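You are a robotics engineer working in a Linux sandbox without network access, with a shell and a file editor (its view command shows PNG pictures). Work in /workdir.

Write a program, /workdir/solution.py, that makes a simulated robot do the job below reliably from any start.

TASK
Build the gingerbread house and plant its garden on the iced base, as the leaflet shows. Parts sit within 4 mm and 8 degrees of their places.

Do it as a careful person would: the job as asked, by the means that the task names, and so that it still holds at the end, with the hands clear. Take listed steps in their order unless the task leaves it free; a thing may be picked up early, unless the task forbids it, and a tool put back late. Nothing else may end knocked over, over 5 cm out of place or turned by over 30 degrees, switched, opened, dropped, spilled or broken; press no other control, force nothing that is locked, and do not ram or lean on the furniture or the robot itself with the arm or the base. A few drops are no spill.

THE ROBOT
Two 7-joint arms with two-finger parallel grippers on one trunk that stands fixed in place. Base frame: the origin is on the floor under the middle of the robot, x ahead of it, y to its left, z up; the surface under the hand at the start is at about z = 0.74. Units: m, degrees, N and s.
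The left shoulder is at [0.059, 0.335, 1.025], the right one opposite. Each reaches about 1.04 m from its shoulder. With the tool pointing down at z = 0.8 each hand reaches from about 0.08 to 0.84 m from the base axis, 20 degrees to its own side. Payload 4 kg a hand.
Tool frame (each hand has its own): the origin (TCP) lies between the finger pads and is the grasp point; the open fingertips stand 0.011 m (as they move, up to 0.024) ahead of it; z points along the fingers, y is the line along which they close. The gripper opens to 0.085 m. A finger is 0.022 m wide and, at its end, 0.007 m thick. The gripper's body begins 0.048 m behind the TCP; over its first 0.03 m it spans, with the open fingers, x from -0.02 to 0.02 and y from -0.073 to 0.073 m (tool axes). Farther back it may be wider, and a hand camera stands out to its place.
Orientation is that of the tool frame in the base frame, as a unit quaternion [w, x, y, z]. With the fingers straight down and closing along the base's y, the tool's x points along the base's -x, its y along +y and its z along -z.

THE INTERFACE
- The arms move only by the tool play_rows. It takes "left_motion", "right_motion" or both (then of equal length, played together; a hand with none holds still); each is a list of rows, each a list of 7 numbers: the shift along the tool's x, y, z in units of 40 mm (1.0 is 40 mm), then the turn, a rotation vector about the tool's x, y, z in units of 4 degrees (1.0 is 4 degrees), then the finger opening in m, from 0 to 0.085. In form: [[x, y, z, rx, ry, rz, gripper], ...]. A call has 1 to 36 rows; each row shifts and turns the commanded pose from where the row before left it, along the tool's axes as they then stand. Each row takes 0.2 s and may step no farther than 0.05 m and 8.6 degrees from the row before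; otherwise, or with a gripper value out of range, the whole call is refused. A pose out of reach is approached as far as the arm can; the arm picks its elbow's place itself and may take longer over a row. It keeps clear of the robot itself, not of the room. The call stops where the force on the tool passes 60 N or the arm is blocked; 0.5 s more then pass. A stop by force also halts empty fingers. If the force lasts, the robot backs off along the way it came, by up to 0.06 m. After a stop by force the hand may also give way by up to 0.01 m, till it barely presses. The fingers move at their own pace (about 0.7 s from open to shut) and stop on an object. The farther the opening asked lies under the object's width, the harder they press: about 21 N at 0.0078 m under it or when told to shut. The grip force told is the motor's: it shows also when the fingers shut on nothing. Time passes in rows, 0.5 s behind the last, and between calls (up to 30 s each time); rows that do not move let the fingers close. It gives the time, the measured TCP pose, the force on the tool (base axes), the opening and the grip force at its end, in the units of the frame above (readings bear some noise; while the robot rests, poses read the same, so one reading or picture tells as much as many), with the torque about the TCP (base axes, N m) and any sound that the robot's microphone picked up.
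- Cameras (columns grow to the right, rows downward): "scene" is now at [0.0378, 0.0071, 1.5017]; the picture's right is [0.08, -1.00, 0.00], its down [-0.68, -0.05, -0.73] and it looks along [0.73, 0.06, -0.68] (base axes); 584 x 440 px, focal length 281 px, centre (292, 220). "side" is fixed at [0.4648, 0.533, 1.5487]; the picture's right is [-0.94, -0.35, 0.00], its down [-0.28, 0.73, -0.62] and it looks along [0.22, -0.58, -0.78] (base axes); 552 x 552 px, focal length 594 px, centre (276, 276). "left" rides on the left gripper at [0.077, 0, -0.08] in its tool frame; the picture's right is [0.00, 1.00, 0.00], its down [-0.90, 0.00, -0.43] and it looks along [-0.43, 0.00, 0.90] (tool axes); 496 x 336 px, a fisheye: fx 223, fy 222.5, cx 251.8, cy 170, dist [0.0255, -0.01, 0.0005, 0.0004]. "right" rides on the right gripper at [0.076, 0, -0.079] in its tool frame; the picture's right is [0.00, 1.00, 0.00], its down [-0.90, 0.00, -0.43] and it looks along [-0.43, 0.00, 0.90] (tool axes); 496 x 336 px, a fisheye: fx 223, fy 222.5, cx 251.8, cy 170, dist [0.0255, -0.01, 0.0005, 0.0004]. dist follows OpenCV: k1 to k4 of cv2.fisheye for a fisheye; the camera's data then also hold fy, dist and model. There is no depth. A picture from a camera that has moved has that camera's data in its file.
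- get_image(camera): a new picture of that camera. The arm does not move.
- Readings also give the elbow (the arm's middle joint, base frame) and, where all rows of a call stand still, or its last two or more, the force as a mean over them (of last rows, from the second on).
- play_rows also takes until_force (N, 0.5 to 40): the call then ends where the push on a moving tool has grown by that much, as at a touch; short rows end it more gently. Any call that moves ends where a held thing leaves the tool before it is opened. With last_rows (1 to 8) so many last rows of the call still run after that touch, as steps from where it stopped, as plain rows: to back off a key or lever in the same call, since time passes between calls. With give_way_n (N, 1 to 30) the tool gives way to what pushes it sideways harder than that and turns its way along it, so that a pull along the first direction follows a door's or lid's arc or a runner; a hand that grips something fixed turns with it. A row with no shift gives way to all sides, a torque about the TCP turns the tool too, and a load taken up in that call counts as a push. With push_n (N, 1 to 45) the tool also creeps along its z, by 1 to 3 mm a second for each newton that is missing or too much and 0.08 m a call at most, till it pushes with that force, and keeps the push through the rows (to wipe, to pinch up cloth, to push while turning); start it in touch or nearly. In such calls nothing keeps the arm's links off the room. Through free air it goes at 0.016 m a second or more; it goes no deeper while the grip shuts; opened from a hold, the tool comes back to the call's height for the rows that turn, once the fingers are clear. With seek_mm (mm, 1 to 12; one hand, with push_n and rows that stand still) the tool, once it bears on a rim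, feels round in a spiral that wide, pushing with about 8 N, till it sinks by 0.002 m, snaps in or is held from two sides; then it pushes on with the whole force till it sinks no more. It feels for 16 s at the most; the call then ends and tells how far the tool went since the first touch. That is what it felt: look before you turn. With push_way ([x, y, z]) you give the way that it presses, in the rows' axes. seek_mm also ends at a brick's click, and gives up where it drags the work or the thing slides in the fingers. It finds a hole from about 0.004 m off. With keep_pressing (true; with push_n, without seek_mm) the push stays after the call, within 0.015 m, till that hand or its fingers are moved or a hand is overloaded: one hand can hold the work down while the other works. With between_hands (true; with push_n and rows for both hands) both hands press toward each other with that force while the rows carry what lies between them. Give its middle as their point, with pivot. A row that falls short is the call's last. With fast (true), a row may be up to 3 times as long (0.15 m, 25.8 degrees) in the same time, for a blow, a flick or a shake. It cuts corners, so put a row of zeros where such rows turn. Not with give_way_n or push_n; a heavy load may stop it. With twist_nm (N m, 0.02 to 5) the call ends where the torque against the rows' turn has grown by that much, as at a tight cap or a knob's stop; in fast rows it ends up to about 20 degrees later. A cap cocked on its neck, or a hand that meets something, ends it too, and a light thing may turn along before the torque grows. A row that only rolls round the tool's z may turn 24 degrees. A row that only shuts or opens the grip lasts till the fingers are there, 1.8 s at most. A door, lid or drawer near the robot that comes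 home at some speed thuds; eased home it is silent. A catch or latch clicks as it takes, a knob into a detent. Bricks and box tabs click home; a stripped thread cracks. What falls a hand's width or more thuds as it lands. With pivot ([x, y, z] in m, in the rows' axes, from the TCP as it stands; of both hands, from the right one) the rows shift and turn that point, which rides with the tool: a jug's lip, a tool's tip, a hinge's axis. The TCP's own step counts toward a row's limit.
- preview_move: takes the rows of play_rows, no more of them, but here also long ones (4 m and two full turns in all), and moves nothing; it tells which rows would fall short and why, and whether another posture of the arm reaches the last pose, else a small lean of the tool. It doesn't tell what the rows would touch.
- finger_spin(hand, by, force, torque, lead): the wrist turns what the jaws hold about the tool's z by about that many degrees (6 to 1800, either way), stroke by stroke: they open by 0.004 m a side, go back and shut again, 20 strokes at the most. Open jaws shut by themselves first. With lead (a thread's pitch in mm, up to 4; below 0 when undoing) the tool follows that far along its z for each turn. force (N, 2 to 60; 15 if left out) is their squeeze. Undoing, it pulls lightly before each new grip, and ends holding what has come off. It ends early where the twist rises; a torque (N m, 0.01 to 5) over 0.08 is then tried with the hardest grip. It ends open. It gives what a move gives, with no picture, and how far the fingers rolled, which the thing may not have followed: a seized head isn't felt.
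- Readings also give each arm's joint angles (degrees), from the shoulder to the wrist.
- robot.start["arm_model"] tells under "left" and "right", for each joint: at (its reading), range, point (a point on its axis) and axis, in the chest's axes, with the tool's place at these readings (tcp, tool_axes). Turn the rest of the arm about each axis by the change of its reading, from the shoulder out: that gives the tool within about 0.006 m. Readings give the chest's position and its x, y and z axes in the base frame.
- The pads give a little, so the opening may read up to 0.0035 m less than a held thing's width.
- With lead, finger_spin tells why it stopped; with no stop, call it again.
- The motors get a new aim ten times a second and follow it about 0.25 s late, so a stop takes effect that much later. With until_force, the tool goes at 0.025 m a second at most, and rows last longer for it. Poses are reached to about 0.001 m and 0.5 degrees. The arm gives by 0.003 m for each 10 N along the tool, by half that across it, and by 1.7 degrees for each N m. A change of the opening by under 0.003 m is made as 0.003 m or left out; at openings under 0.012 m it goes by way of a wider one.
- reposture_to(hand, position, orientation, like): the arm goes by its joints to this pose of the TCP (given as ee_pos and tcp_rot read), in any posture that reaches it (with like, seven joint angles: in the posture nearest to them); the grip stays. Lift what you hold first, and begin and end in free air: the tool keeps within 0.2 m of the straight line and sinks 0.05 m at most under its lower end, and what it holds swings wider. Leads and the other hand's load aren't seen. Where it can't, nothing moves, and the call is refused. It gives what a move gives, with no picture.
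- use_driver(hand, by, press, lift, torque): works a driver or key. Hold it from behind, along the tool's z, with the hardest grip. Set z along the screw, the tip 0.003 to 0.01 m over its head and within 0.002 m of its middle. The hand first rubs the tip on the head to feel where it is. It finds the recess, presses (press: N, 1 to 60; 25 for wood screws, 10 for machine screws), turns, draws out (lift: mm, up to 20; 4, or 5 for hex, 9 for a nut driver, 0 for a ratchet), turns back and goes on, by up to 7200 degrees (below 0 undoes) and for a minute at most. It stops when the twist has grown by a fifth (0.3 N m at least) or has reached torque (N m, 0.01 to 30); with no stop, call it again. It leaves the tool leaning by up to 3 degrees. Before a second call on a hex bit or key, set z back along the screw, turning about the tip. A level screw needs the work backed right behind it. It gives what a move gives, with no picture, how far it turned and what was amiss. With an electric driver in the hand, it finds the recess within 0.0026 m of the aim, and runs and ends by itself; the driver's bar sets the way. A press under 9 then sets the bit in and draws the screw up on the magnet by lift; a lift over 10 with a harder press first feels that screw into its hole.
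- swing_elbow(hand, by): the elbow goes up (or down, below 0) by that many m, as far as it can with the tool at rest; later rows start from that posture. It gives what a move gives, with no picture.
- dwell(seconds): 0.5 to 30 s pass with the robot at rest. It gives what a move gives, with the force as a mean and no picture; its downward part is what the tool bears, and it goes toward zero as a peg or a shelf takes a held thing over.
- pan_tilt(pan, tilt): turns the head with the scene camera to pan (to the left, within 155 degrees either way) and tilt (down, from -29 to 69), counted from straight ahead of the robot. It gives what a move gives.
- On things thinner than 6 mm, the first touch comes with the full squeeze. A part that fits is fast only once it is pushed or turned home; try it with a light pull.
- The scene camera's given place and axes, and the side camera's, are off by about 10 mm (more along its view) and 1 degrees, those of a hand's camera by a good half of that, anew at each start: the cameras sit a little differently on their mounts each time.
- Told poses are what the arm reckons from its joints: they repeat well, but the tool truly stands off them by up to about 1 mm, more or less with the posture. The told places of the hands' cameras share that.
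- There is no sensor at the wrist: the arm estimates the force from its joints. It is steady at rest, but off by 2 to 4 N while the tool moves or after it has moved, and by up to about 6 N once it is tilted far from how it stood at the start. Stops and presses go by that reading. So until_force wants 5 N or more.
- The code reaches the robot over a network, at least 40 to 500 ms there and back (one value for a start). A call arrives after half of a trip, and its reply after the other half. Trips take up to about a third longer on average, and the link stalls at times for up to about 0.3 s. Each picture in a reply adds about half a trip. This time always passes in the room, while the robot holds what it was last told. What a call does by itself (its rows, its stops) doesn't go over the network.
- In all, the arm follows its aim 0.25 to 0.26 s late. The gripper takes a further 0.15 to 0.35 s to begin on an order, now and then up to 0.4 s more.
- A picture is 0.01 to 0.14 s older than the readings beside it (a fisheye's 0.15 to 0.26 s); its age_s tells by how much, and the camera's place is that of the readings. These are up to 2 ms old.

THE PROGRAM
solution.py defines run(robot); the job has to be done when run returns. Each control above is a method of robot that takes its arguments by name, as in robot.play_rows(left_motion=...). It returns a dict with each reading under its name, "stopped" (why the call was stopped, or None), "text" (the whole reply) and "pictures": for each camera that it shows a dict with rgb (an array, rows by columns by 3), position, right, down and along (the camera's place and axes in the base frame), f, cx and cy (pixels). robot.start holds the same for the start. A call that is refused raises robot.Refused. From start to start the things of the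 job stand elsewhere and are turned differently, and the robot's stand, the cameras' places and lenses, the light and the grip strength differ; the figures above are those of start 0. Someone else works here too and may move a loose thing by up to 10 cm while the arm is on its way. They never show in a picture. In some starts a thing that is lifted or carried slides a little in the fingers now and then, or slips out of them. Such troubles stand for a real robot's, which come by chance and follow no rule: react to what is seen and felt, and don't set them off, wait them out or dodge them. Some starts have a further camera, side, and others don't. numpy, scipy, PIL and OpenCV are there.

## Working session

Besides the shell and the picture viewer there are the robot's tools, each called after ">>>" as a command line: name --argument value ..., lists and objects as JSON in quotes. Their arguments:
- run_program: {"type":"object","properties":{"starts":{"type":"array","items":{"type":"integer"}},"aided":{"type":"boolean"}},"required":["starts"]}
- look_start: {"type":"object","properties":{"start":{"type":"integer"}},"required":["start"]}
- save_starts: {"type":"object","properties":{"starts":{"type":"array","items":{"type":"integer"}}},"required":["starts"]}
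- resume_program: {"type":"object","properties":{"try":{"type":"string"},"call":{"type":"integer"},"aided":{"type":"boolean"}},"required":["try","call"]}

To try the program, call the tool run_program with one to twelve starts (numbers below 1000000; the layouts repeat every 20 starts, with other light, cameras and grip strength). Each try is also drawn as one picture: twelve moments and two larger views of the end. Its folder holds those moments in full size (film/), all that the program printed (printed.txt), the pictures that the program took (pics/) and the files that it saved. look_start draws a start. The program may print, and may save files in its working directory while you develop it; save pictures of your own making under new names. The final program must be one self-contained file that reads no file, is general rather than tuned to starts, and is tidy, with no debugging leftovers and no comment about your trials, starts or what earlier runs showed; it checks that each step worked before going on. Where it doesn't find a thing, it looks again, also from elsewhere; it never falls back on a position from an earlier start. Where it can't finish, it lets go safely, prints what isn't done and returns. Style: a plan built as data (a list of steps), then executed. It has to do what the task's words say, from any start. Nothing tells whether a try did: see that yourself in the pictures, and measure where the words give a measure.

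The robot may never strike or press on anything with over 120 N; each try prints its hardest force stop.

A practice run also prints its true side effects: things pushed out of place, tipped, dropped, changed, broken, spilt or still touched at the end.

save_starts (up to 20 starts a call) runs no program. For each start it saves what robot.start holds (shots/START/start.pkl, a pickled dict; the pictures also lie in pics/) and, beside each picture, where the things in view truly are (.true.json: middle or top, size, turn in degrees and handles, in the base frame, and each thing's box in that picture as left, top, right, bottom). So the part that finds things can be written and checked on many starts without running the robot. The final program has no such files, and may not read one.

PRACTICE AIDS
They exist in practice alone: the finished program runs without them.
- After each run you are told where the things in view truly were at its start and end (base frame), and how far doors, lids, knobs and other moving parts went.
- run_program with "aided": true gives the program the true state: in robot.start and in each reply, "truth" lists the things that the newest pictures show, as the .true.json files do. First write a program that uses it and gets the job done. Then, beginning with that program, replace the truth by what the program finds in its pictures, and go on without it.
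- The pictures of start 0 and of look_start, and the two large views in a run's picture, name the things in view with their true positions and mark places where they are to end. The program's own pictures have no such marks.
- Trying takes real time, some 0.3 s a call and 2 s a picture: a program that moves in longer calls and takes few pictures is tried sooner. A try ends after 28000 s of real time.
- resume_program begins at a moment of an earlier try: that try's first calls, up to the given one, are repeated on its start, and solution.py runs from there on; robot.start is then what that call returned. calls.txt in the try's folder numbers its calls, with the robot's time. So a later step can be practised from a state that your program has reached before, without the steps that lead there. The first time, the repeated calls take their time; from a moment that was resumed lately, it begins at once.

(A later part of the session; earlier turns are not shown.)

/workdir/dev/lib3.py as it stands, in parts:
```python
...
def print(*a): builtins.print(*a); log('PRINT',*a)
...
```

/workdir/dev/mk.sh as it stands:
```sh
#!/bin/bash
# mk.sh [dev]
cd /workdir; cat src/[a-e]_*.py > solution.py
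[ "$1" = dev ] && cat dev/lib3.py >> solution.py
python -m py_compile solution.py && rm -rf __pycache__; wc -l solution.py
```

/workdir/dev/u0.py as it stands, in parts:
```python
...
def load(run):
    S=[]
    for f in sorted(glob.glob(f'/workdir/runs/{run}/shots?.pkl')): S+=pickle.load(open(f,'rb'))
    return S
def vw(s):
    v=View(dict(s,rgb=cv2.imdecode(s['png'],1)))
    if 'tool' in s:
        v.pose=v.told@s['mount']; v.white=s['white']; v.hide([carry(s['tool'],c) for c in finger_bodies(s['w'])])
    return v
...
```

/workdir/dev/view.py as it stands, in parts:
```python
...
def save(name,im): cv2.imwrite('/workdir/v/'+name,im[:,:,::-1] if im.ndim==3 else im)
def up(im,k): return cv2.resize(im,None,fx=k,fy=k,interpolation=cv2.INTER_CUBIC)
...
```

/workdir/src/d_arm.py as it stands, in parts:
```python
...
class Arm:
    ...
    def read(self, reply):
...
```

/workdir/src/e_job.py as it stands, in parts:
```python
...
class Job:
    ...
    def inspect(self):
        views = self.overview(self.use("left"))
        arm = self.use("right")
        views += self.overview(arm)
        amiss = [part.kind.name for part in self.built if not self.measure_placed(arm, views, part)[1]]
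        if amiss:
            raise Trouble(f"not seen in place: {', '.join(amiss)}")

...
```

```bash
cd /workdir; cat src/c_view.py; cat dev/lib3.py dev/inj1.py dev/u0.py dev/sm.py
```

```text
# ---------------------------------------------------------------- pictures

# Where each colour fades in and out, in red against green and in blue against green.
COLOURS = dict(brown=[(0.24, 0.38, 0.62, 0.78), (-0.85, -0.65, -0.24, -0.1)],
               red=[(0.3, 0.6, 3, 4), (-0.36, -0.2, 0.2, 0.4)],
               orange=[(-0.3, -0.1, 3, 4), (-4, -3, -0.75, -0.5)],
               green=[(-4, -3, -0.5, -0.28), (-4, -3, -0.35, -0.15)])


class View:
    """One picture and the place that it was taken from."""

    def __init__(self, picture):
        self.rgb = np.ascontiguousarray(picture["rgb"], dtype=np.uint8)
        self.focal = np.array([picture["f"], picture.get("fy", picture["f"])], float)
        self.centre = np.array([picture["cx"], picture["cy"]], float)
        self.fisheye = np.array(picture["dist"], float) if picture.get("model") == "fisheye" else None
        u, _, vt = np.linalg.svd(np.array([picture[k] for k in ("right", "down", "along")], float).T)
        self.told = shift(*picture["position"])
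        self.told[:3, :3] = u @ vt
        self.pose = self.told
        self.white = np.zeros(2)
        self.open = np.zeros(self.rgb.shape[:2], np.uint8)  # where the picture shows the room
        self.open[2:-2, 2:-2] = 1
        if self.fisheye is not None:
            rows, columns = np.indices(self.open.shape)
            self.open[np.hypot(columns - self.centre[0], rows - self.centre[1]) > 0.47 * len(columns[0])] = 0
        self.maps = {}

    def project(self, points):
        x, y, z = np.moveaxis((points - self.pose[:3, 3]) @ self.pose[:3, :3], -1, 0)
        if self.fisheye is None:
            scale = 1 / np.maximum(z, 1e-3)
        else:
            radius = np.maximum(np.hypot(x, y), 1e-9)
            angle = np.minimum(np.arctan2(radius, z), 1.5)
            scale = angle * np.polyval([*self.fisheye[::-1], 1], angle ** 2) / radius
        return np.stack([x * scale, y * scale], -1) * self.focal + self.centre

    @staticmethod
    def sample(image, pixels):
        """The image's values at pixels given as an array of rows x columns x 2."""
        return cv2.remap(image, pixels.astype(np.float32), None, cv2.INTER_LINEAR)

    def hide(self, bodies):
        """Leaves out what these convex bodies (the hand's own fingers) cover."""
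        for corners in bodies:
            hull = cv2.convexHull(self.project(corners).round().astype(np.int32))
            cv2.fillConvexPoly(self.open, hull, 0)

    def chroma(self):
        """Red and blue against green, as logarithms, so that shade hardly changes them."""
        logs = np.log(cv2.GaussianBlur(self.rgb.astype(np.float32), (0, 0), 0.6) + 4)
        return logs[..., [0, 2]] - logs[..., 1:2] - self.white.astype(np.float32)

    def colour(self, name):
        """How much each pixel looks like this colour, from 0 to 1."""
        if name not in self.maps:
            ramps = [np.interp(channel, limits, [0, 1, 1, 0])
                     for channel, limits in zip(np.moveaxis(self.chroma(), -1, 0), COLOURS[name])]
            self.maps[name] = np.minimum(*ramps).astype(np.float32)
        return self.maps[name]


def level_grid(frame, half_x, half_y, step):
    """Points on the frame's x-y plane, as rows (y) x columns (x) x 3."""
    x, y = np.meshgrid(np.arange(-half_x, half_x + step / 2, step), np.arange(-half_y, half_y + step / 2, step))
    return carry(frame, np.stack([x, y, np.zeros_like(x)], -1))


# ---------------------------------------------------------------- the iced base

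def spot_base(view):
    """The middle of the white slab on the green board, roughly, or None."""
    step = 4 * MM
    view.white = np.median(view.chroma(), axis=(0, 1))
    grid = level_grid(shift(0.65, 0, TABLE + 0.024), 0.45, 0.7, step)
    pixels = view.project(grid)
    red, blue = np.moveaxis(view.sample(view.chroma(), pixels), -1, 0)
    light = view.sample(view.rgb, pixels).min(-1)
    green = (red < -0.12) & (blue < -0.03) & (light > 15)
    _, labels, stats, _ = cv2.connectedComponentsWithStats(
        cv2.morphologyEx(green.astype(np.uint8), cv2.MORPH_OPEN, np.ones((3, 3))))
    patches = 1 + np.flatnonzero(stats[1:, cv2.CC_STAT_AREA] * step ** 2 > 0.003)
    if not len(patches):
        return None
    board = np.zeros(green.shape, np.uint8)
    cv2.fillConvexPoly(board, cv2.convexHull(cv2.findNonZero(np.isin(labels, patches).astype(np.uint8))), 1)
    pale = (board > 0) & ~green & (np.hypot(red, blue) < 0.22) & (light > 40)
    pale = cv2.morphologyEx(pale.astype(np.uint8), cv2.MORPH_OPEN, np.ones((3, 3)))
    for outline in sorted(cv2.findContours(pale, cv2.RETR_EXTERNAL, cv2.CHAIN_APPROX_SIMPLE)[0],
                          key=cv2.contourArea, reverse=True):
        (column, row), sides, _ = cv2.minAreaRect(outline)
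        if np.all(np.abs(np.sort(sides) * step - BASE_SIZE) < 0.045):
            return grid[round(row), round(column)]
    return None


def find_holes(view, base, margin):
    """The middles of the dark, hole-sized spots on white, as points in the base's top plane."""
    grid = level_grid(base, *(BASE_SIZE / 2 + margin), 0.4 * MM)
    pixels = view.project(grid)
    light = cv2.GaussianBlur(view.sample(view.rgb[..., 2].astype(np.float32), pixels), (0, 0), 1)
    depth = 1 - light / (cv2.morphologyEx(light, cv2.MORPH_CLOSE, np.ones((33, 33))) + 1)
    deepest = cv2.dilate(depth, np.ones((33, 33)))
    _, labels, stats, _ = cv2.connectedComponentsWithStats(
        ((depth > 0.45 * deepest) & (deepest > 0.15)).astype(np.uint8))
    shown = view.sample(view.open, pixels)
    spots = []
    for label, (left, top, wide, high, area) in enumerate(stats):
        short, long = sorted((wide, high))
        if label and max(8, 0.7 * long) < short and long < 26 and area > 0.66 * short * long:
            box = np.s_[max(top - 6, 0):top + high + 6, max(left - 6, 0):left + wide + 6]
            if shown[box].all():
                spots.append(grid[box][labels[box] == label].mean(0))
    return np.reshape(spots, (-1, 3))


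def match_holes(spots):
    """The base's pose that puts most of its holes on the spots, and how many that is."""
    best, most = None, 0
    for i, j in itertools.permutations(range(len(spots)), 2):
        seen = spots[j] - spots[i]
        for a, b in itertools.combinations(HOLES, 2):
            scale = np.linalg.norm(seen) / np.linalg.norm(b - a)
            if abs(scale - 1) < 0.12 and np.linalg.norm(b - a) > 0.1:
                yaw = turn(z=math.degrees(math.atan2(seen[1], seen[0]) - math.atan2(*(b - a)[1::-1])))
                pose = shift(*(spots[i] - scale * yaw[:3, :3] @ a)) @ yaw
                gaps = np.linalg.norm(carry(pose, scale * HOLES)[:, None] - spots, axis=2).min(1)
                score = np.maximum(0, 1 - (gaps / 0.01) ** 2).sum()
                if score > most:
                    best, most = pose, score
    return best, most


def adjust(sightings, mount, base):
    """The camera mount and base pose that explain the sightings (view, hole, pixel) best."""
    def unpack(v):
        return mount @ twist(v[:6]), base @ twist([*v[6:9], 0, 0, v[9]])

    def misses(v):
        new_mount, new_base = unpack(v)
        for view, _, _ in sightings:
            view.pose = view.told @ new_mount
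        return np.concatenate([(view.project(carry(new_base, holes)) - pixels).ravel() / 0.3
                               for view, holes, pixels in sightings]
                              + [untwist(new_mount) / [6, 6, 10, 0.7, 0.7, 0.7], v[8:9] / 10])

    result = least_squares(misses, np.zeros(10), loss="soft_l1")
    return *unpack(result.x), 0.3 * np.median(np.abs(result.fun))


def colour_cast(views, base):
    """The chroma that the white icing has in these pictures."""
    samples = []
    for view in views:
        pixels = view.project(level_grid(base, *(BASE_SIZE / 2 - 0.01), 5 * MM))
        rgb = view.sample(view.rgb, pixels)
        usable = (rgb.max(-1) < 250) & (rgb.min(-1) > 70) & (view.sample(view.open, pixels) > 0)
        samples.append(view.sample(view.chroma(), pixels)[usable] + view.white)
    return np.median(np.concatenate(samples), 0)


# ---------------------------------------------------------------- finding and measuring parts

SEARCH_STEP = 2.5 * MM


def match_colour(views, kind, colour, grid, yaws):
    """For each yaw and grid point, how well one colour of the part would fit there."""
    patch = level_grid(np.eye(4), 0.08, 0.08, SEARCH_STEP)
    heights = np.array(kind.slices) * MM
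    gaps = np.min([[piece.gap(patch + height * UP) for height in heights]
                   for piece in kind.shape if piece.colour == colour], 0)
    inside, outside = gaps < 0, (gaps > 4 * MM) & (gaps < 11 * MM)
    scores = np.zeros((len(yaws), *grid.shape[:2]), np.float32)
    for height, kernel in zip(heights, np.float32(inside / inside.sum() - outside / outside.sum())):
        votes, voters = 0, 0.3
        for view in views:
            pixels = view.project(grid + height * UP)
            shown = view.sample(view.open, pixels) * (np.linalg.norm(grid - view.pose[:3, 3], axis=2) < 0.36)
            votes, voters = votes + view.sample(view.colour(colour), pixels) * shown, voters + shown
        for score, yaw in zip(scores, yaws):
            spin = cv2.getRotationMatrix2D(((len(kernel) - 1) / 2,) * 2, -yaw, 1)
            score += cv2.filter2D(np.float32(votes / voters), -1, cv2.warpAffine(kernel, spin, kernel.shape))
    return scores


def search(views, kind, level, count=6):
    """Likely poses of a part that stands on this level frame, the best first."""
    grid = level_grid(level, 0.24, 0.46, SEARCH_STEP)
    yaws = [0] if kind.spin == 2 else range(0, 180, 9)
    colours = {piece.colour for piece in kind.shape}
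    scores = np.prod([np.maximum(match_colour(views, kind, colour, grid, yaws), 0) for colour in colours], 0)
    best = scores.max(0) ** (1 / len(colours))
    peaks = np.argwhere((best == cv2.dilate(best, np.ones((11, 11)))) & (best > 0.15))
    return [shift(*grid[i, j]) @ turn(z=heading(level) + yaws[scores[:, i, j].argmax()])
            for i, j in sorted(peaks, key=lambda peak: -best[tuple(peak)])[:count]]


def outline(view, kind, pose, others):
    """For each piece: its colour, and the points and outward ways of its outline that can be seen."""
    eye = between(pose, view.pose)[:3, 3]
    bodies = [(piece, piece.faces) for piece in [*kind.shape, *kind.cover]]
    bodies += [(piece, piece.faces @ between(other.pose, pose)) for other in others for piece in other.kind.shape]
    for piece in kind.shape:
        rays = piece.corners - eye
        axes = np.linalg.svd(rays.mean(0, keepdims=True))[2]
        flat = rays @ axes[1:].T / np.abs(rays @ axes[:1].T) * view.focal[0]
        loop = cv2.convexHull(np.float32(flat), returnPoints=False).ravel()
        loop = np.r_[loop, loop[0]]
        run = np.r_[0, np.cumsum(np.linalg.norm(np.diff(flat[loop], axis=0), axis=1))]
        at = np.interp(np.arange(1, run[-1], 2.5), run, np.arange(len(run)))
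        a, b = rays[loop[at.astype(int)]], rays[loop[at.astype(int) + 1]]
        points = a + (b - a) * (at % 1)[:, None]
        ways = np.cross(a, b)
        ways /= -np.sign(ways @ rays.mean(0))[:, None] * np.linalg.norm(ways, axis=1, keepdims=True)
        seen = np.ones(len(points), bool)
        for body, faces in bodies:
            if body is not piece or faces is not piece.faces:
                slope = (points + 0.4 * MM * ways) @ faces[:, :3].T
                cross = -(faces[:, :3] @ eye + faces[:, 3]) / np.where(slope == 0, 1e-12, slope)
                enter, leave = np.where(slope < 0, cross, 0).max(1), np.where(slope >= 0, cross, 9).min(1)
                seen &= (enter > leave) | ((enter > 0.985) & (body.colour != piece.colour))
        if seen.any():
            yield piece.colour, points[seen] + eye, ways[seen]


def find_edges(view, kind, pose, others, span):
    """Outline points, their outward ways in the picture, and the pixels where the colour ends."""
    for colour, points, ways in outline(view, kind, pose, others):
        pixels = view.project(carry(pose, points))
        ways = view.project(carry(pose, points + MM * ways)) - pixels
        scale = np.linalg.norm(ways, axis=1, keepdims=True)
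        ways /= scale
        reach = math.ceil(2 * max(2.5, span * np.median(scale)))
        offsets = np.arange(-reach - 3, reach + 4) / 2
        line = pixels[:, None] + offsets[:, None] * ways[:, None]
        profile, shown = view.sample(view.colour(colour), line), view.sample(view.open, line)
        fall = cv2.filter2D(profile, -1, np.float32([[1, 1, 1, 0, -1, -1, -1]]) / 3)[:, 2:-2]
        fall *= cv2.erode(shown, np.ones((1, 7)))[:, 2:-2]
        offsets = offsets[2:-2]
        best = 1 + (fall * np.exp(-2 * (offsets / reach) ** 2))[:, 1:-1].argmax(1)
        before, peak, after = (fall[np.arange(len(best)), best + k] for k in (-1, 0, 1))
        offset = offsets[best] + np.clip((after - before) / (4 * np.maximum(2 * peak - before - after, 1e-3)), -1, 1)
        usable = shown[:, reach - 1:reach + 8].all(1)
        if usable.any():
            yield (points[usable], ways[usable], (pixels + offset[:, None] * ways)[usable], peak[usable] > 0.3)


def end_shift(view, kind, pose, others):
    """How many pixels the far end of a plate that is seen edge-on lies from where it ought to."""
    shifts = [np.inf]
    for points, ways, pixels, found in find_edges(view, kind, pose, others, 8):
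        misses = np.linalg.norm(pixels - view.project(carry(pose, points)), axis=1)
        shifts.extend(np.where(found, misses, np.inf)[np.abs(ways[:, 1]) > 0.8])
    return np.percentile(shifts, 40, method="nearest")


@dataclass
class Fit:
    pose: np.ndarray
    change: np.ndarray  # from the guess, in mm and degrees
    share: float = 0.0  # of the outline in view, how much lies on an edge of the right colour
    points: int = 0

    @property
    def good(self):
        return self.share > 0.5 and self.points >= 15


def fit(views, kind, guess, slack, others=(), spans=(6, 4, 2.5, 1.5, 1.5)):
    """Moves the part's outline onto the edges in the pictures.

    slack says how far off the guess may be (mm and degrees, in the part's axes at its grasp), spans how
    far an edge is looked for in each round (mm), and others are the parts that stand nearby.
    """
    slack = np.r_[slack, 0.5]
    if kind.spin is not None:
        slack[3 + kind.spin] = 0.01
    v = np.zeros(7)  # the last number is how far blur draws the edges in, in pixels
    for span in spans:
        start = guess @ kind.grasp.slid(v)
        edges = [(view, *edge) for view in views for edge in find_edges(view, kind, start, others, span)]
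        if not edges:
            return Fit(guess, np.zeros(6))
        found = np.concatenate([edge[-1] for edge in edges])

        def misses(v):
            pose = guess @ kind.grasp.slid(v)
            return np.concatenate([((view.project(carry(pose, points)) - pixels) * ways).sum(1)
                                   for view, points, ways, pixels, _ in edges]) - 0.4 - v[6]

        miss = misses(v)
        slopes = np.transpose([(misses(v + 0.1 * unit) - miss) / 0.1 for unit in np.eye(7)])
        step = np.zeros(7)
        for softness in (span, 0.7 * span, 0.5 * span):
            weights = found / (1 + ((miss + slopes @ step) / softness) ** 2)
            step = -np.linalg.solve(slopes.T * weights @ slopes + np.diag(slack ** -2.0),
                                    slopes.T @ (weights * miss) + v / slack ** 2)
        v += step
    return Fit(guess @ kind.grasp.slid(v), v[:6], np.mean(found & (np.abs(misses(v)) < 1.2)), len(found))


def find_parts(views, kind, level, others, expected=None):
    """The parts of this kind that the pictures show, the surest first: the expected one, and any new ones."""
    def measure(guess, beside):
        nearest = sorted(views, key=lambda view: apart(view.pose, guess))[:4]
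        seen = fit(nearest, kind, guess, [6, 6, 0.7, 0.3, 0.3, 8], beside)
        return [Part(kind, seen.pose, seen.share)] if seen.good else []

    likely = [part for guess in search(views, kind, level) for part in measure(guess, [])
              if not any(other.overlaps(part) for other in others)]
    if expected is not None:
        likely += measure(expected, [other for other in others if apart(other.pose, expected) < 0.1])
    parts = []
    for part in sorted(likely, key=lambda part: -part.share):
        if not any(surer.overlaps(part) for surer in parts):
            parts.append(part)
    return parts


# ======== dev hooks
import builtins,pickle,sys,time,traceback
LOG=open('log.txt','w'); SHOTS=[]; STATE=dict(t=0,truth=None,step='',n=0)
np.set_printoptions(precision=1,suppress=True,linewidth=200,floatmode='fixed')
def log(*a): builtins.print(*a,file=LOG,flush=True)
def print(*a): builtins.print(*a); log('PRINT',*a)
def _things():
    t=STATE['truth']; return (t['things'] if isinstance(t,dict) else t) or []
CZ=dict(wall=25,gable=44.25,roof=11.5,stick=0,tree=16,lollipop=16,toadstool=7)
def terr(kind,pose):
    c=carry(pose,np.array([0,0,CZ[kind.name]*MM])); L=[x for x in _things() if kind.name in x['name']]
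    if not L: return ''
    x=min(L,key=lambda x:np.linalg.norm(x['centre']-c)); return 'err%s tilt%s'%(pose[:3,:3].T@(c-x['centre'])*1000,x.get('tilt',''))
class Rec:
    def __init__(s,r): s.r=r; s.start=r.start; s.Refused=r.Refused
    def __getattr__(s,n):
        def call(**k):
            r=getattr(s.r,n)(**k); STATE['n']+=1; STATE['t']=r.get('time',0)
            if n=='get_image':
                STATE['truth']=r.get('truth'); c=k['camera']; p=dict(r['pictures'][c]); p['png']=cv2.imencode('.png',p.pop('rgb'))[1]
                p.update(cam=c,truth=r.get('truth'),step=STATE['step'],n=STATE['n']); SHOTS.append(p)
            if n=='play_rows' and r['stopped']:
                h='left' if 'left_motion' in k else 'right'; log('      stop',h,r['stopped'][:70],np.round(r[h+'_ft_force'],1))
            return r
        return call
_look=Arm.look
def look(s):
    v=_look(s); SHOTS[-1].update(tool=s.tool,w=s.width,mount=s.mount,white=s.white,base=s.base,who=sys._getframe(1).f_code.co_name); v.idx=len(SHOTS)-1; return v
Arm.look=look
_fit=fit; FITS=[]
def fit(views,kind,guess,*a,**k):
    f=_fit(views,kind,guess,*a,**k); who=sys._getframe(1).f_code.co_name
    if who=='measure': FITS.append(f)
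    else: log('    fit',who,kind.name,[v.idx for v in views],f.change,'%.2f/%d'%(f.share,f.points),terr(kind,f.pose))
    return f
_fp=find_parts
def find_parts(views,kind,*a,**k):
    FITS.clear(); P=_fp(views,kind,*a,**k); log('    parts',kind.name,[v.idx for v in views],[tuple((p.pose[:3,3]*1000).round(1).tolist())+(round(heading(p.pose),1),) for p in P],'shares',sorted([round(float(f.share),2) for f in FITS])[::-1]); return P
_es=end_shift
def end_shift(v,kind,pose,o):
    r=_es(v,kind,pose,o); log('    end_shift',v.idx,'%.1f'%r,terr(kind,pose)); return r
def wrap(cls,name,show):
    f=getattr(cls,name)
    def g(s,*a,**k):
        r=f(s,*a,**k); log('   ',name,'#%d'%STATE['n'],show(s,r,*a,**k)); return r
    setattr(cls,name,g)
wrap(Arm,'lower',lambda s,r,pose,**k:'%s %s sq %.1f'%((s.tool-pose)[:3,3]*1000,bool(s.stopped),s.squeeze))
wrap(Arm,'grip',lambda s,r,g:'%s w %.1f sq %.1f'%(r,s.width*1000,s.squeeze))
def _step(name,action):
    def f(job,*a):
        STATE['step']=name; log('==',name,'#%d t=%.0f'%(STATE['n'],STATE['t']))
        try: action(job,*a)
        except Exception: log(traceback.format_exc()); raise
        if 'measure' in name:
            arm=job.use(a[0]); log('   mount',untwist(arm.mount),'base',untwist(shift(-.653,.01,-.764)@arm.base).round(2).tolist(),arm.white.round(2).tolist())
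    return f
PLAN=[(n,_step(n,a),*d) for n,a,*d in PLAN]
_run=run
def run(robot):
    try: _run(Rec(robot))
    except Exception: log(traceback.format_exc()); raise
    finally:
        log('end t=%.0f calls %d shots %d'%(STATE['t'],STATE['n'],len(SHOTS)))
        for i in range(0,len(SHOTS),80): pickle.dump(SHOTS[i:i+80],open('shots%d.pkl'%(i//80),'wb'))


# ======== injection: the place is off at the first try
import os
_seat=Job.seat; _rng=np.random.default_rng(int.from_bytes(os.urandom(4),'little')); _seen=set()
def seat(s,arm,kind,place,wary):
    if STATE['step'] not in _seen:
        _seen.add(STATE['step']); a=_rng.uniform(0,2*np.pi); r=_rng.uniform(1.5,2.6) if kind.grasp.thin else _rng.uniform(2,3.6)
        if kind is WALL: e=(_rng.uniform(-1,1),r*np.sign(np.sin(a)))
        else: e=(r*np.cos(a),r*np.sin(a))
        if kind in(ROOF,STICK): e=(_rng.choice([-6,6]),0) if kind is STICK else (0,_rng.choice([-6,6]))
        log('    INJECT',kind.name,np.array(e)); place=place@at(*e)
    return _seat(s,arm,kind,place,wary)
Job.seat=seat
import sys,pickle,glob,time
sys.path.insert(0,'/workdir/dev')
for f in sorted(glob.glob('/workdir/src/[a-e]_*.py')): exec(compile(open(f).read(),f,'exec'))
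from view import grid,save,up
np.set_printoptions(precision=1,suppress=True,linewidth=200,floatmode='fixed')
def load(run):
    S=[]
    for f in sorted(glob.glob(f'/workdir/runs/{run}/shots?.pkl')): S+=pickle.load(open(f,'rb'))
    return S
def vw(s):
    v=View(dict(s,rgb=cv2.imdecode(s['png'],1)))
    if 'tool' in s:
        v.pose=v.told@s['mount']; v.white=s['white']; v.hide([carry(s['tool'],c) for c in finger_bodies(s['w'])])
    return v
STEP={p[0]:p for p in PLAN}
def draw(v,kind,pose,others=(),k=3,half=None):
    im=up((255*(v.rgb/255*(0.55+0.45*v.open[...,None]))**0.75).astype(np.uint8),k); allp=[v.project(pose[:3,3])[None]]
    for pts,ways,px,ok in find_edges(v,kind,pose,others,1.5):
        m=v.project(carry(pose,pts)); allp.append(m)
        for a,b,o in zip(m,px,ok):
            good=o and np.linalg.norm(a-b)<1.6
            cv2.circle(im,tuple(((a+.5)*k).astype(int).tolist()),1,(0,255,255) if good else (255,0,255),-1)
    P=np.concatenate(allp); c=(P.min(0)+P.max(0))/2*k; hx,hy=half or (150,200)
    return cv2.getRectSubPix(im,(2*hx,2*hy),tuple(c.tolist()))
"""sm.py RUN : anomalies in the logs of a run"""
import sys,glob,re
import numpy as np
def vec(s): return np.array([float(x) for x in re.findall(r'-?\d+\.\d+',s)])
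for d in sorted(glob.glob('/workdir/runs/%s_*'%sys.argv[1])):
    print('#####',d.split('/')[-1]); step=''; cnt={}
    for l in open(d+'/log.txt'):
        l=l.rstrip(); t=l.split(); bad=False
        if not t: continue
        if t[0]=='==': step=l[3:].split(' #')[0]; cnt={}; continue
        key=t[0]+(t[1] if t[0] in('fit','parts') else ''); cnt[key]=cnt.get(key,0)+1
        B=re.findall(r'\[[^\]]*\]',l)
        if t[0]=='fit':
            sh=float(re.search(r'(\d\.\d\d)/',l).group(1)); v=vec(B[1]); e=vec(B[2]) if len(B)>2 else np.zeros(3)
            lim=2.5 if 'whole' not in step else 5
            bad=sh<0.56 or np.abs(v).max()>lim or np.abs(e).max()>lim+.7
        elif t[0]=='parts': bad='find the' not in step and (cnt[key]>1 or B[1]=='[]' or vec(B[2])[0]<0.62)
        elif t[0]=='lower': bad=cnt[key]>2 or vec(B[0])[2]>2.8
        elif t[0]=='grip': bad='False' in l or float(t[-1])<2.5 or float(t[-1])>17
        elif t[0]=='mount': b=vec(B[1]); bad=np.abs(b[:2]).max()>1.2 or abs(b[2])>1.8 or abs(b[5])>.35
        elif t[0]=='end_shift': bad=float(t[2])>3
        elif t[0]=='PRINT': bad='is built' not in l
        else: bad=t[0]!='stop' and not l.startswith('  File') and '^^' not in l
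        if bad: print('  %-14s'%step[:14],l.strip()[:190])
```

```bash
cd /workdir; dev/mk.sh; ls runs | tail -8; ls runs/027_start113 | head; grep -n -i -B12 -A5 "left the\|slipped" runs/027_start113/log.txt | head -80
```

```text
1036 solution.py
025_start108
025_start109
026_start110
026_start111
026_start112
027_start110
027_start112
027_start113
calls.txt
film
film.png
log.txt
pics
printed.txt
shots0.pkl
shots1.pkl
solution.py
57-    grip #257 True w 6.1 sq 2.3
58-    INJECT gable [0.7 1.9]
59-    end_shift 52 0.3 err[0.5 0.1 1.6] tilt1
60-    lower #271 [0.5 0.4 2.2] False sq 2.3
61-    fit measure_placed gable [53, 54] [ 0.6  0.6 -0.6  0.5 -0.3  0.3] 0.92/136 err[-0.3 -0.4 -0.3] tilt0
62-== left roof #280 t=0
63-    parts roof [55, 56] [(649.1, 234.4, 747.9, 0.0)] shares [0.96, 0.95, 0.35, 0.13]
64-    lower #296 [-0.0 -0.1  0.5] False sq 0.1
65-    fit reach_round roof [57] [-0.0  0.7  0.1 -0.2  0.2 -0.1] 0.95/213 err[ 1.0 -0.0  0.5] tilt0
66-    fit reach_round roof [55, 56, 57] [-0.1  0.3  0.2  0.1  0.1  0.0] 0.94/568 err[ 0.9 -0.4  0.7] tilt0
67-    grip #306 True w 17.7 sq 7.4
68-    INJECT roof [0 6]
69:      stop left stopped in row 17 (left hand): the held thing left the tool; the comma [-0.8  2.9 -1.8]
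70:PRINT The roof slipped out of the fingers; looking for it.
71-    fit measure_placed roof [58, 59] [-2.6 -0.4 -2.2  0.2  2.3 -0.9] 0.01/212 err[-108.8   14.7    3.9] tilt117
72-    fit measure_placed roof [58, 59, 60, 61, 62] [ 1.5  0.9 -2.9 -1.9  0.5 -1.2] 0.07/514 err[-104.0   14.5    7.2] tilt117
73-    parts roof [63, 64, 65, 66] [] shares [0.15, 0.15, 0.12]
74-    parts roof [67, 68, 69, 70, 71] [] shares [0.47, 0.15, 0.11]
75-    parts roof [72, 73, 74, 75] [] shares [0.77, 0.32, 0.17, 0.17, 0.11, 0.07]
```

```bash
cd /workdir; sed -n 300,315p runs/027_start113/calls.txt | cut -c1-260; cat runs/027_start113/printed.txt | cut -c1-400; cat > dev/w1.py <<'E'
exec(open('/workdir/dev/u0.py').read())
S=load('027_start113')
ims=[up(vw(S[i]).rgb,2) for i in (57,58,60,62)]
save(np.vstack([np.hstack(ims[:2]),np.hstack(ims[2:])]),'w1.png') if False else None
import inspect; print(inspect.getsource(save)); print(inspect.getsource(grid))
from PIL import Image
Image.fromarray(np.vstack([np.hstack(ims[:2]),np.hstack(ims[2:])])).save('/workdir/v/w1.png')
for t in S[58]['truth'] if isinstance(S[58]['truth'],list) else S[58]['truth']['things']: print(t)
E
python dev/w1.py | cut -c1-300
```

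```text
300 379.3 s dwell
301 380.0 s play_rows
302 381.1 s dwell
303 381.8 s play_rows
304 382.9 s dwell
305 384.8 s play_rows
306 385.8 s dwell
307 387.4 s play_rows
308 391.2 s play_rows
309 392.1 s play_rows
310 393.3 s play_rows
311 394.6 s play_rows
312 396.6 s play_rows
313 397.6 s dwell
314 397.7 s get_image
315 399.1 s play_rows
The roof slipped out of the fingers; looking for it.
Stopped at 'left roof': no roof is to be found within the left arm's reach. Not done: left roof; right roof; peppermint stick on the ridge; first tree; second tree; third tree; right lollipop; left lollipop; left toadstool; right toadstool; check the whole; take the hands away.
def save(name,im): cv2.imwrite('/workdir/v/'+name,im[:,:,::-1] if im.ndim==3 else im)

def grid(ims,n):
    H=max(i.shape[0] for i in ims);W=max(i.shape[1] for i in ims)
    ims=[np.pad(i,((0,H-i.shape[0]),(0,W-i.shape[1]),(0,0))) for i in ims]
    while len(ims)%n: ims.append(np.zeros_like(ims[0]))
    return np.vstack([np.hstack(ims[i:i+n]) for i in range(0,len(ims),n)])

{'name': 'gingerbread wall', 'centre': [0.652, 0.03, 0.789], 'size': [0.11, 0.006, 0.05], 'yaw': 180.0, 'tilt': 0, 'foot_top_z': [0.764, 0.814]}
{'name': 'gingerbread gable', 'centre': [0.612, -0.01, 0.808], 'size': [0.133, 0.006, 0.088], 'yaw': -90.0, 'tilt': 0, 'foot_top_z': [0.764, 0.852]}
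{'name': 'gingerbread roof', 'centre': [0.67, 0.104, 0.774], 'size': [0.065, 0.11, 0.023], 'yaw': -84.0, 'tilt': 117, 'foot_top_z': [0.74, 0.809]}
{'name': 'gingerbread wall', 'centre': [0.652, -0.05, 0.789], 'size': [0.11, 0.006, 0.05], 'yaw': -1.0, 'tilt': 0, 'foot_top_z': [0.764, 0.814]}
{'name': 'gingerbread gable', 'centre': [0.693, -0.01, 0.808], 'size': [0.133, 0.006, 0.088], 'yaw': -90.0, 'tilt': 0, 'foot_top_z': [0.764, 0.852]}
{'name': 'gingerbread roof', 'centre': [0.648, -0.255, 0.759], 'size': [0.065, 0.11, 0.023], 'yaw': 0.0, 'tilt': 0, 'foot_top_z': [0.748, 0.771]}
{'name': 'peppermint stick', 'centre': [0.799, -0.01, 0.764], 'size': [0.012, 0.11, 0.012], 'yaw': 0.0, 'tilt': 9, 'foot_top_z': [0.757, 0.771]}
{'name': 'sugar tree', 'centre': [0.568, 0.155, 0.78], 'size': [0.022, 0.022, 0.059], 'yaw': -90.0, 'tilt': 0, 'foot_top_z': [0.751, 0.81]}
{'name': 'sugar tree', 'centre': [0.568, 0.251, 0.78], 'size': [0.022, 0.022, 0.059], 'yaw': -90.0, 'tilt': 0, 'foot_top_z': [0.751, 0.81]}
{'name': 'sugar tree', 'centre': [0.568, -0.25, 0.78], 'size': [0.022, 0.022, 0.059], 'yaw': -90.0, 'tilt': 0, 'foot_top_z': [0.751, 0.81]}
{'name': 'orange lollipop', 'centre': [0.568, 0.203, 0.78], 'size': [0.02, 0.02, 0.059], 'yaw': -90.0, 'tilt': 0, 'foot_top_z': [0.751, 0.81]}
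{'name': 'orange lollipop', 'centre': [0.568, -0.31, 0.78], 'size': [0.02, 0.02, 0.059], 'yaw': -90.0, 'tilt': 0, 'foot_top_z': [0.751, 0.81]}
{'name': 'red toadstool', 'centre': [0.568, 0.299, 0.771], 'size': [0.022, 0.022, 0.04], 'yaw': -90.0, 'tilt': 0, 'foot_top_z': [0.751, 0.791]}
{'name': 'red toadstool', 'centre': [0.568, -0.19, 0.771], 'size': [0.022, 0.022, 0.04], 'yaw': -90.0, 'tilt': 0, 'foot_top_z': [0.751, 0.791]}
{'name': 'iced base', 'centre': [0.653, -0.01, 0.759], 'size': [0.244, 0.194, 0.022], 'yaw': -90.0, 'tilt': 0, 'foot_top_z': [0.748, 0.77]}
{'name': 'green work board', 'centre': [0.683, -0.01, 0.752], 'size': [0.66, 0.28, 0.024], 'yaw': -90.0, 'tilt': 0, 'foot_top_z': [0.74, 0.764]}
```

View /workdir/v/w1.png

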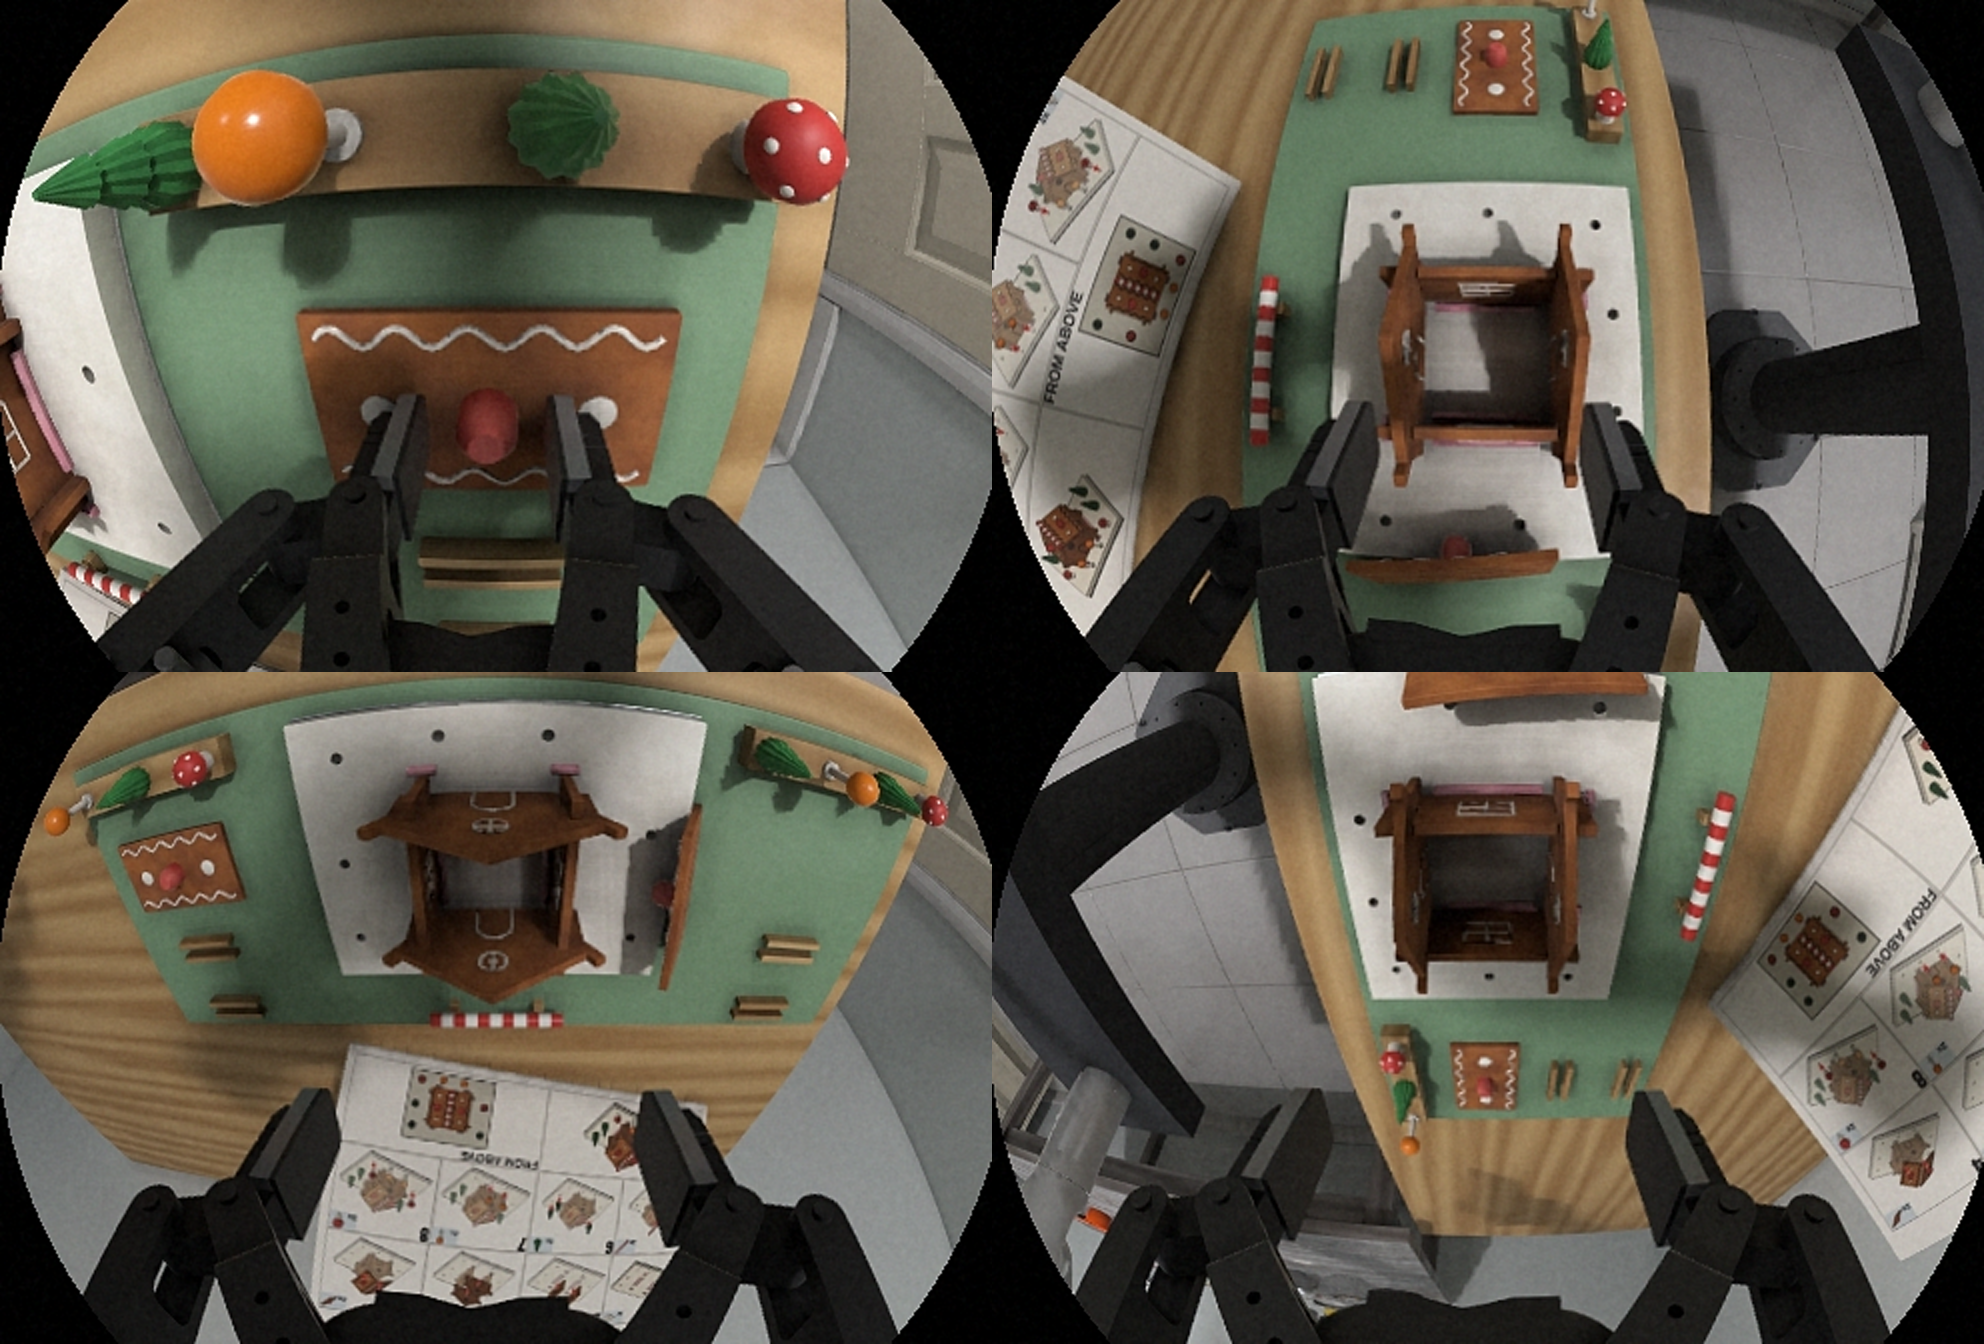

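```bash
cd /workdir; dev/mk.sh dev
```

```text
1102 solution.py
```

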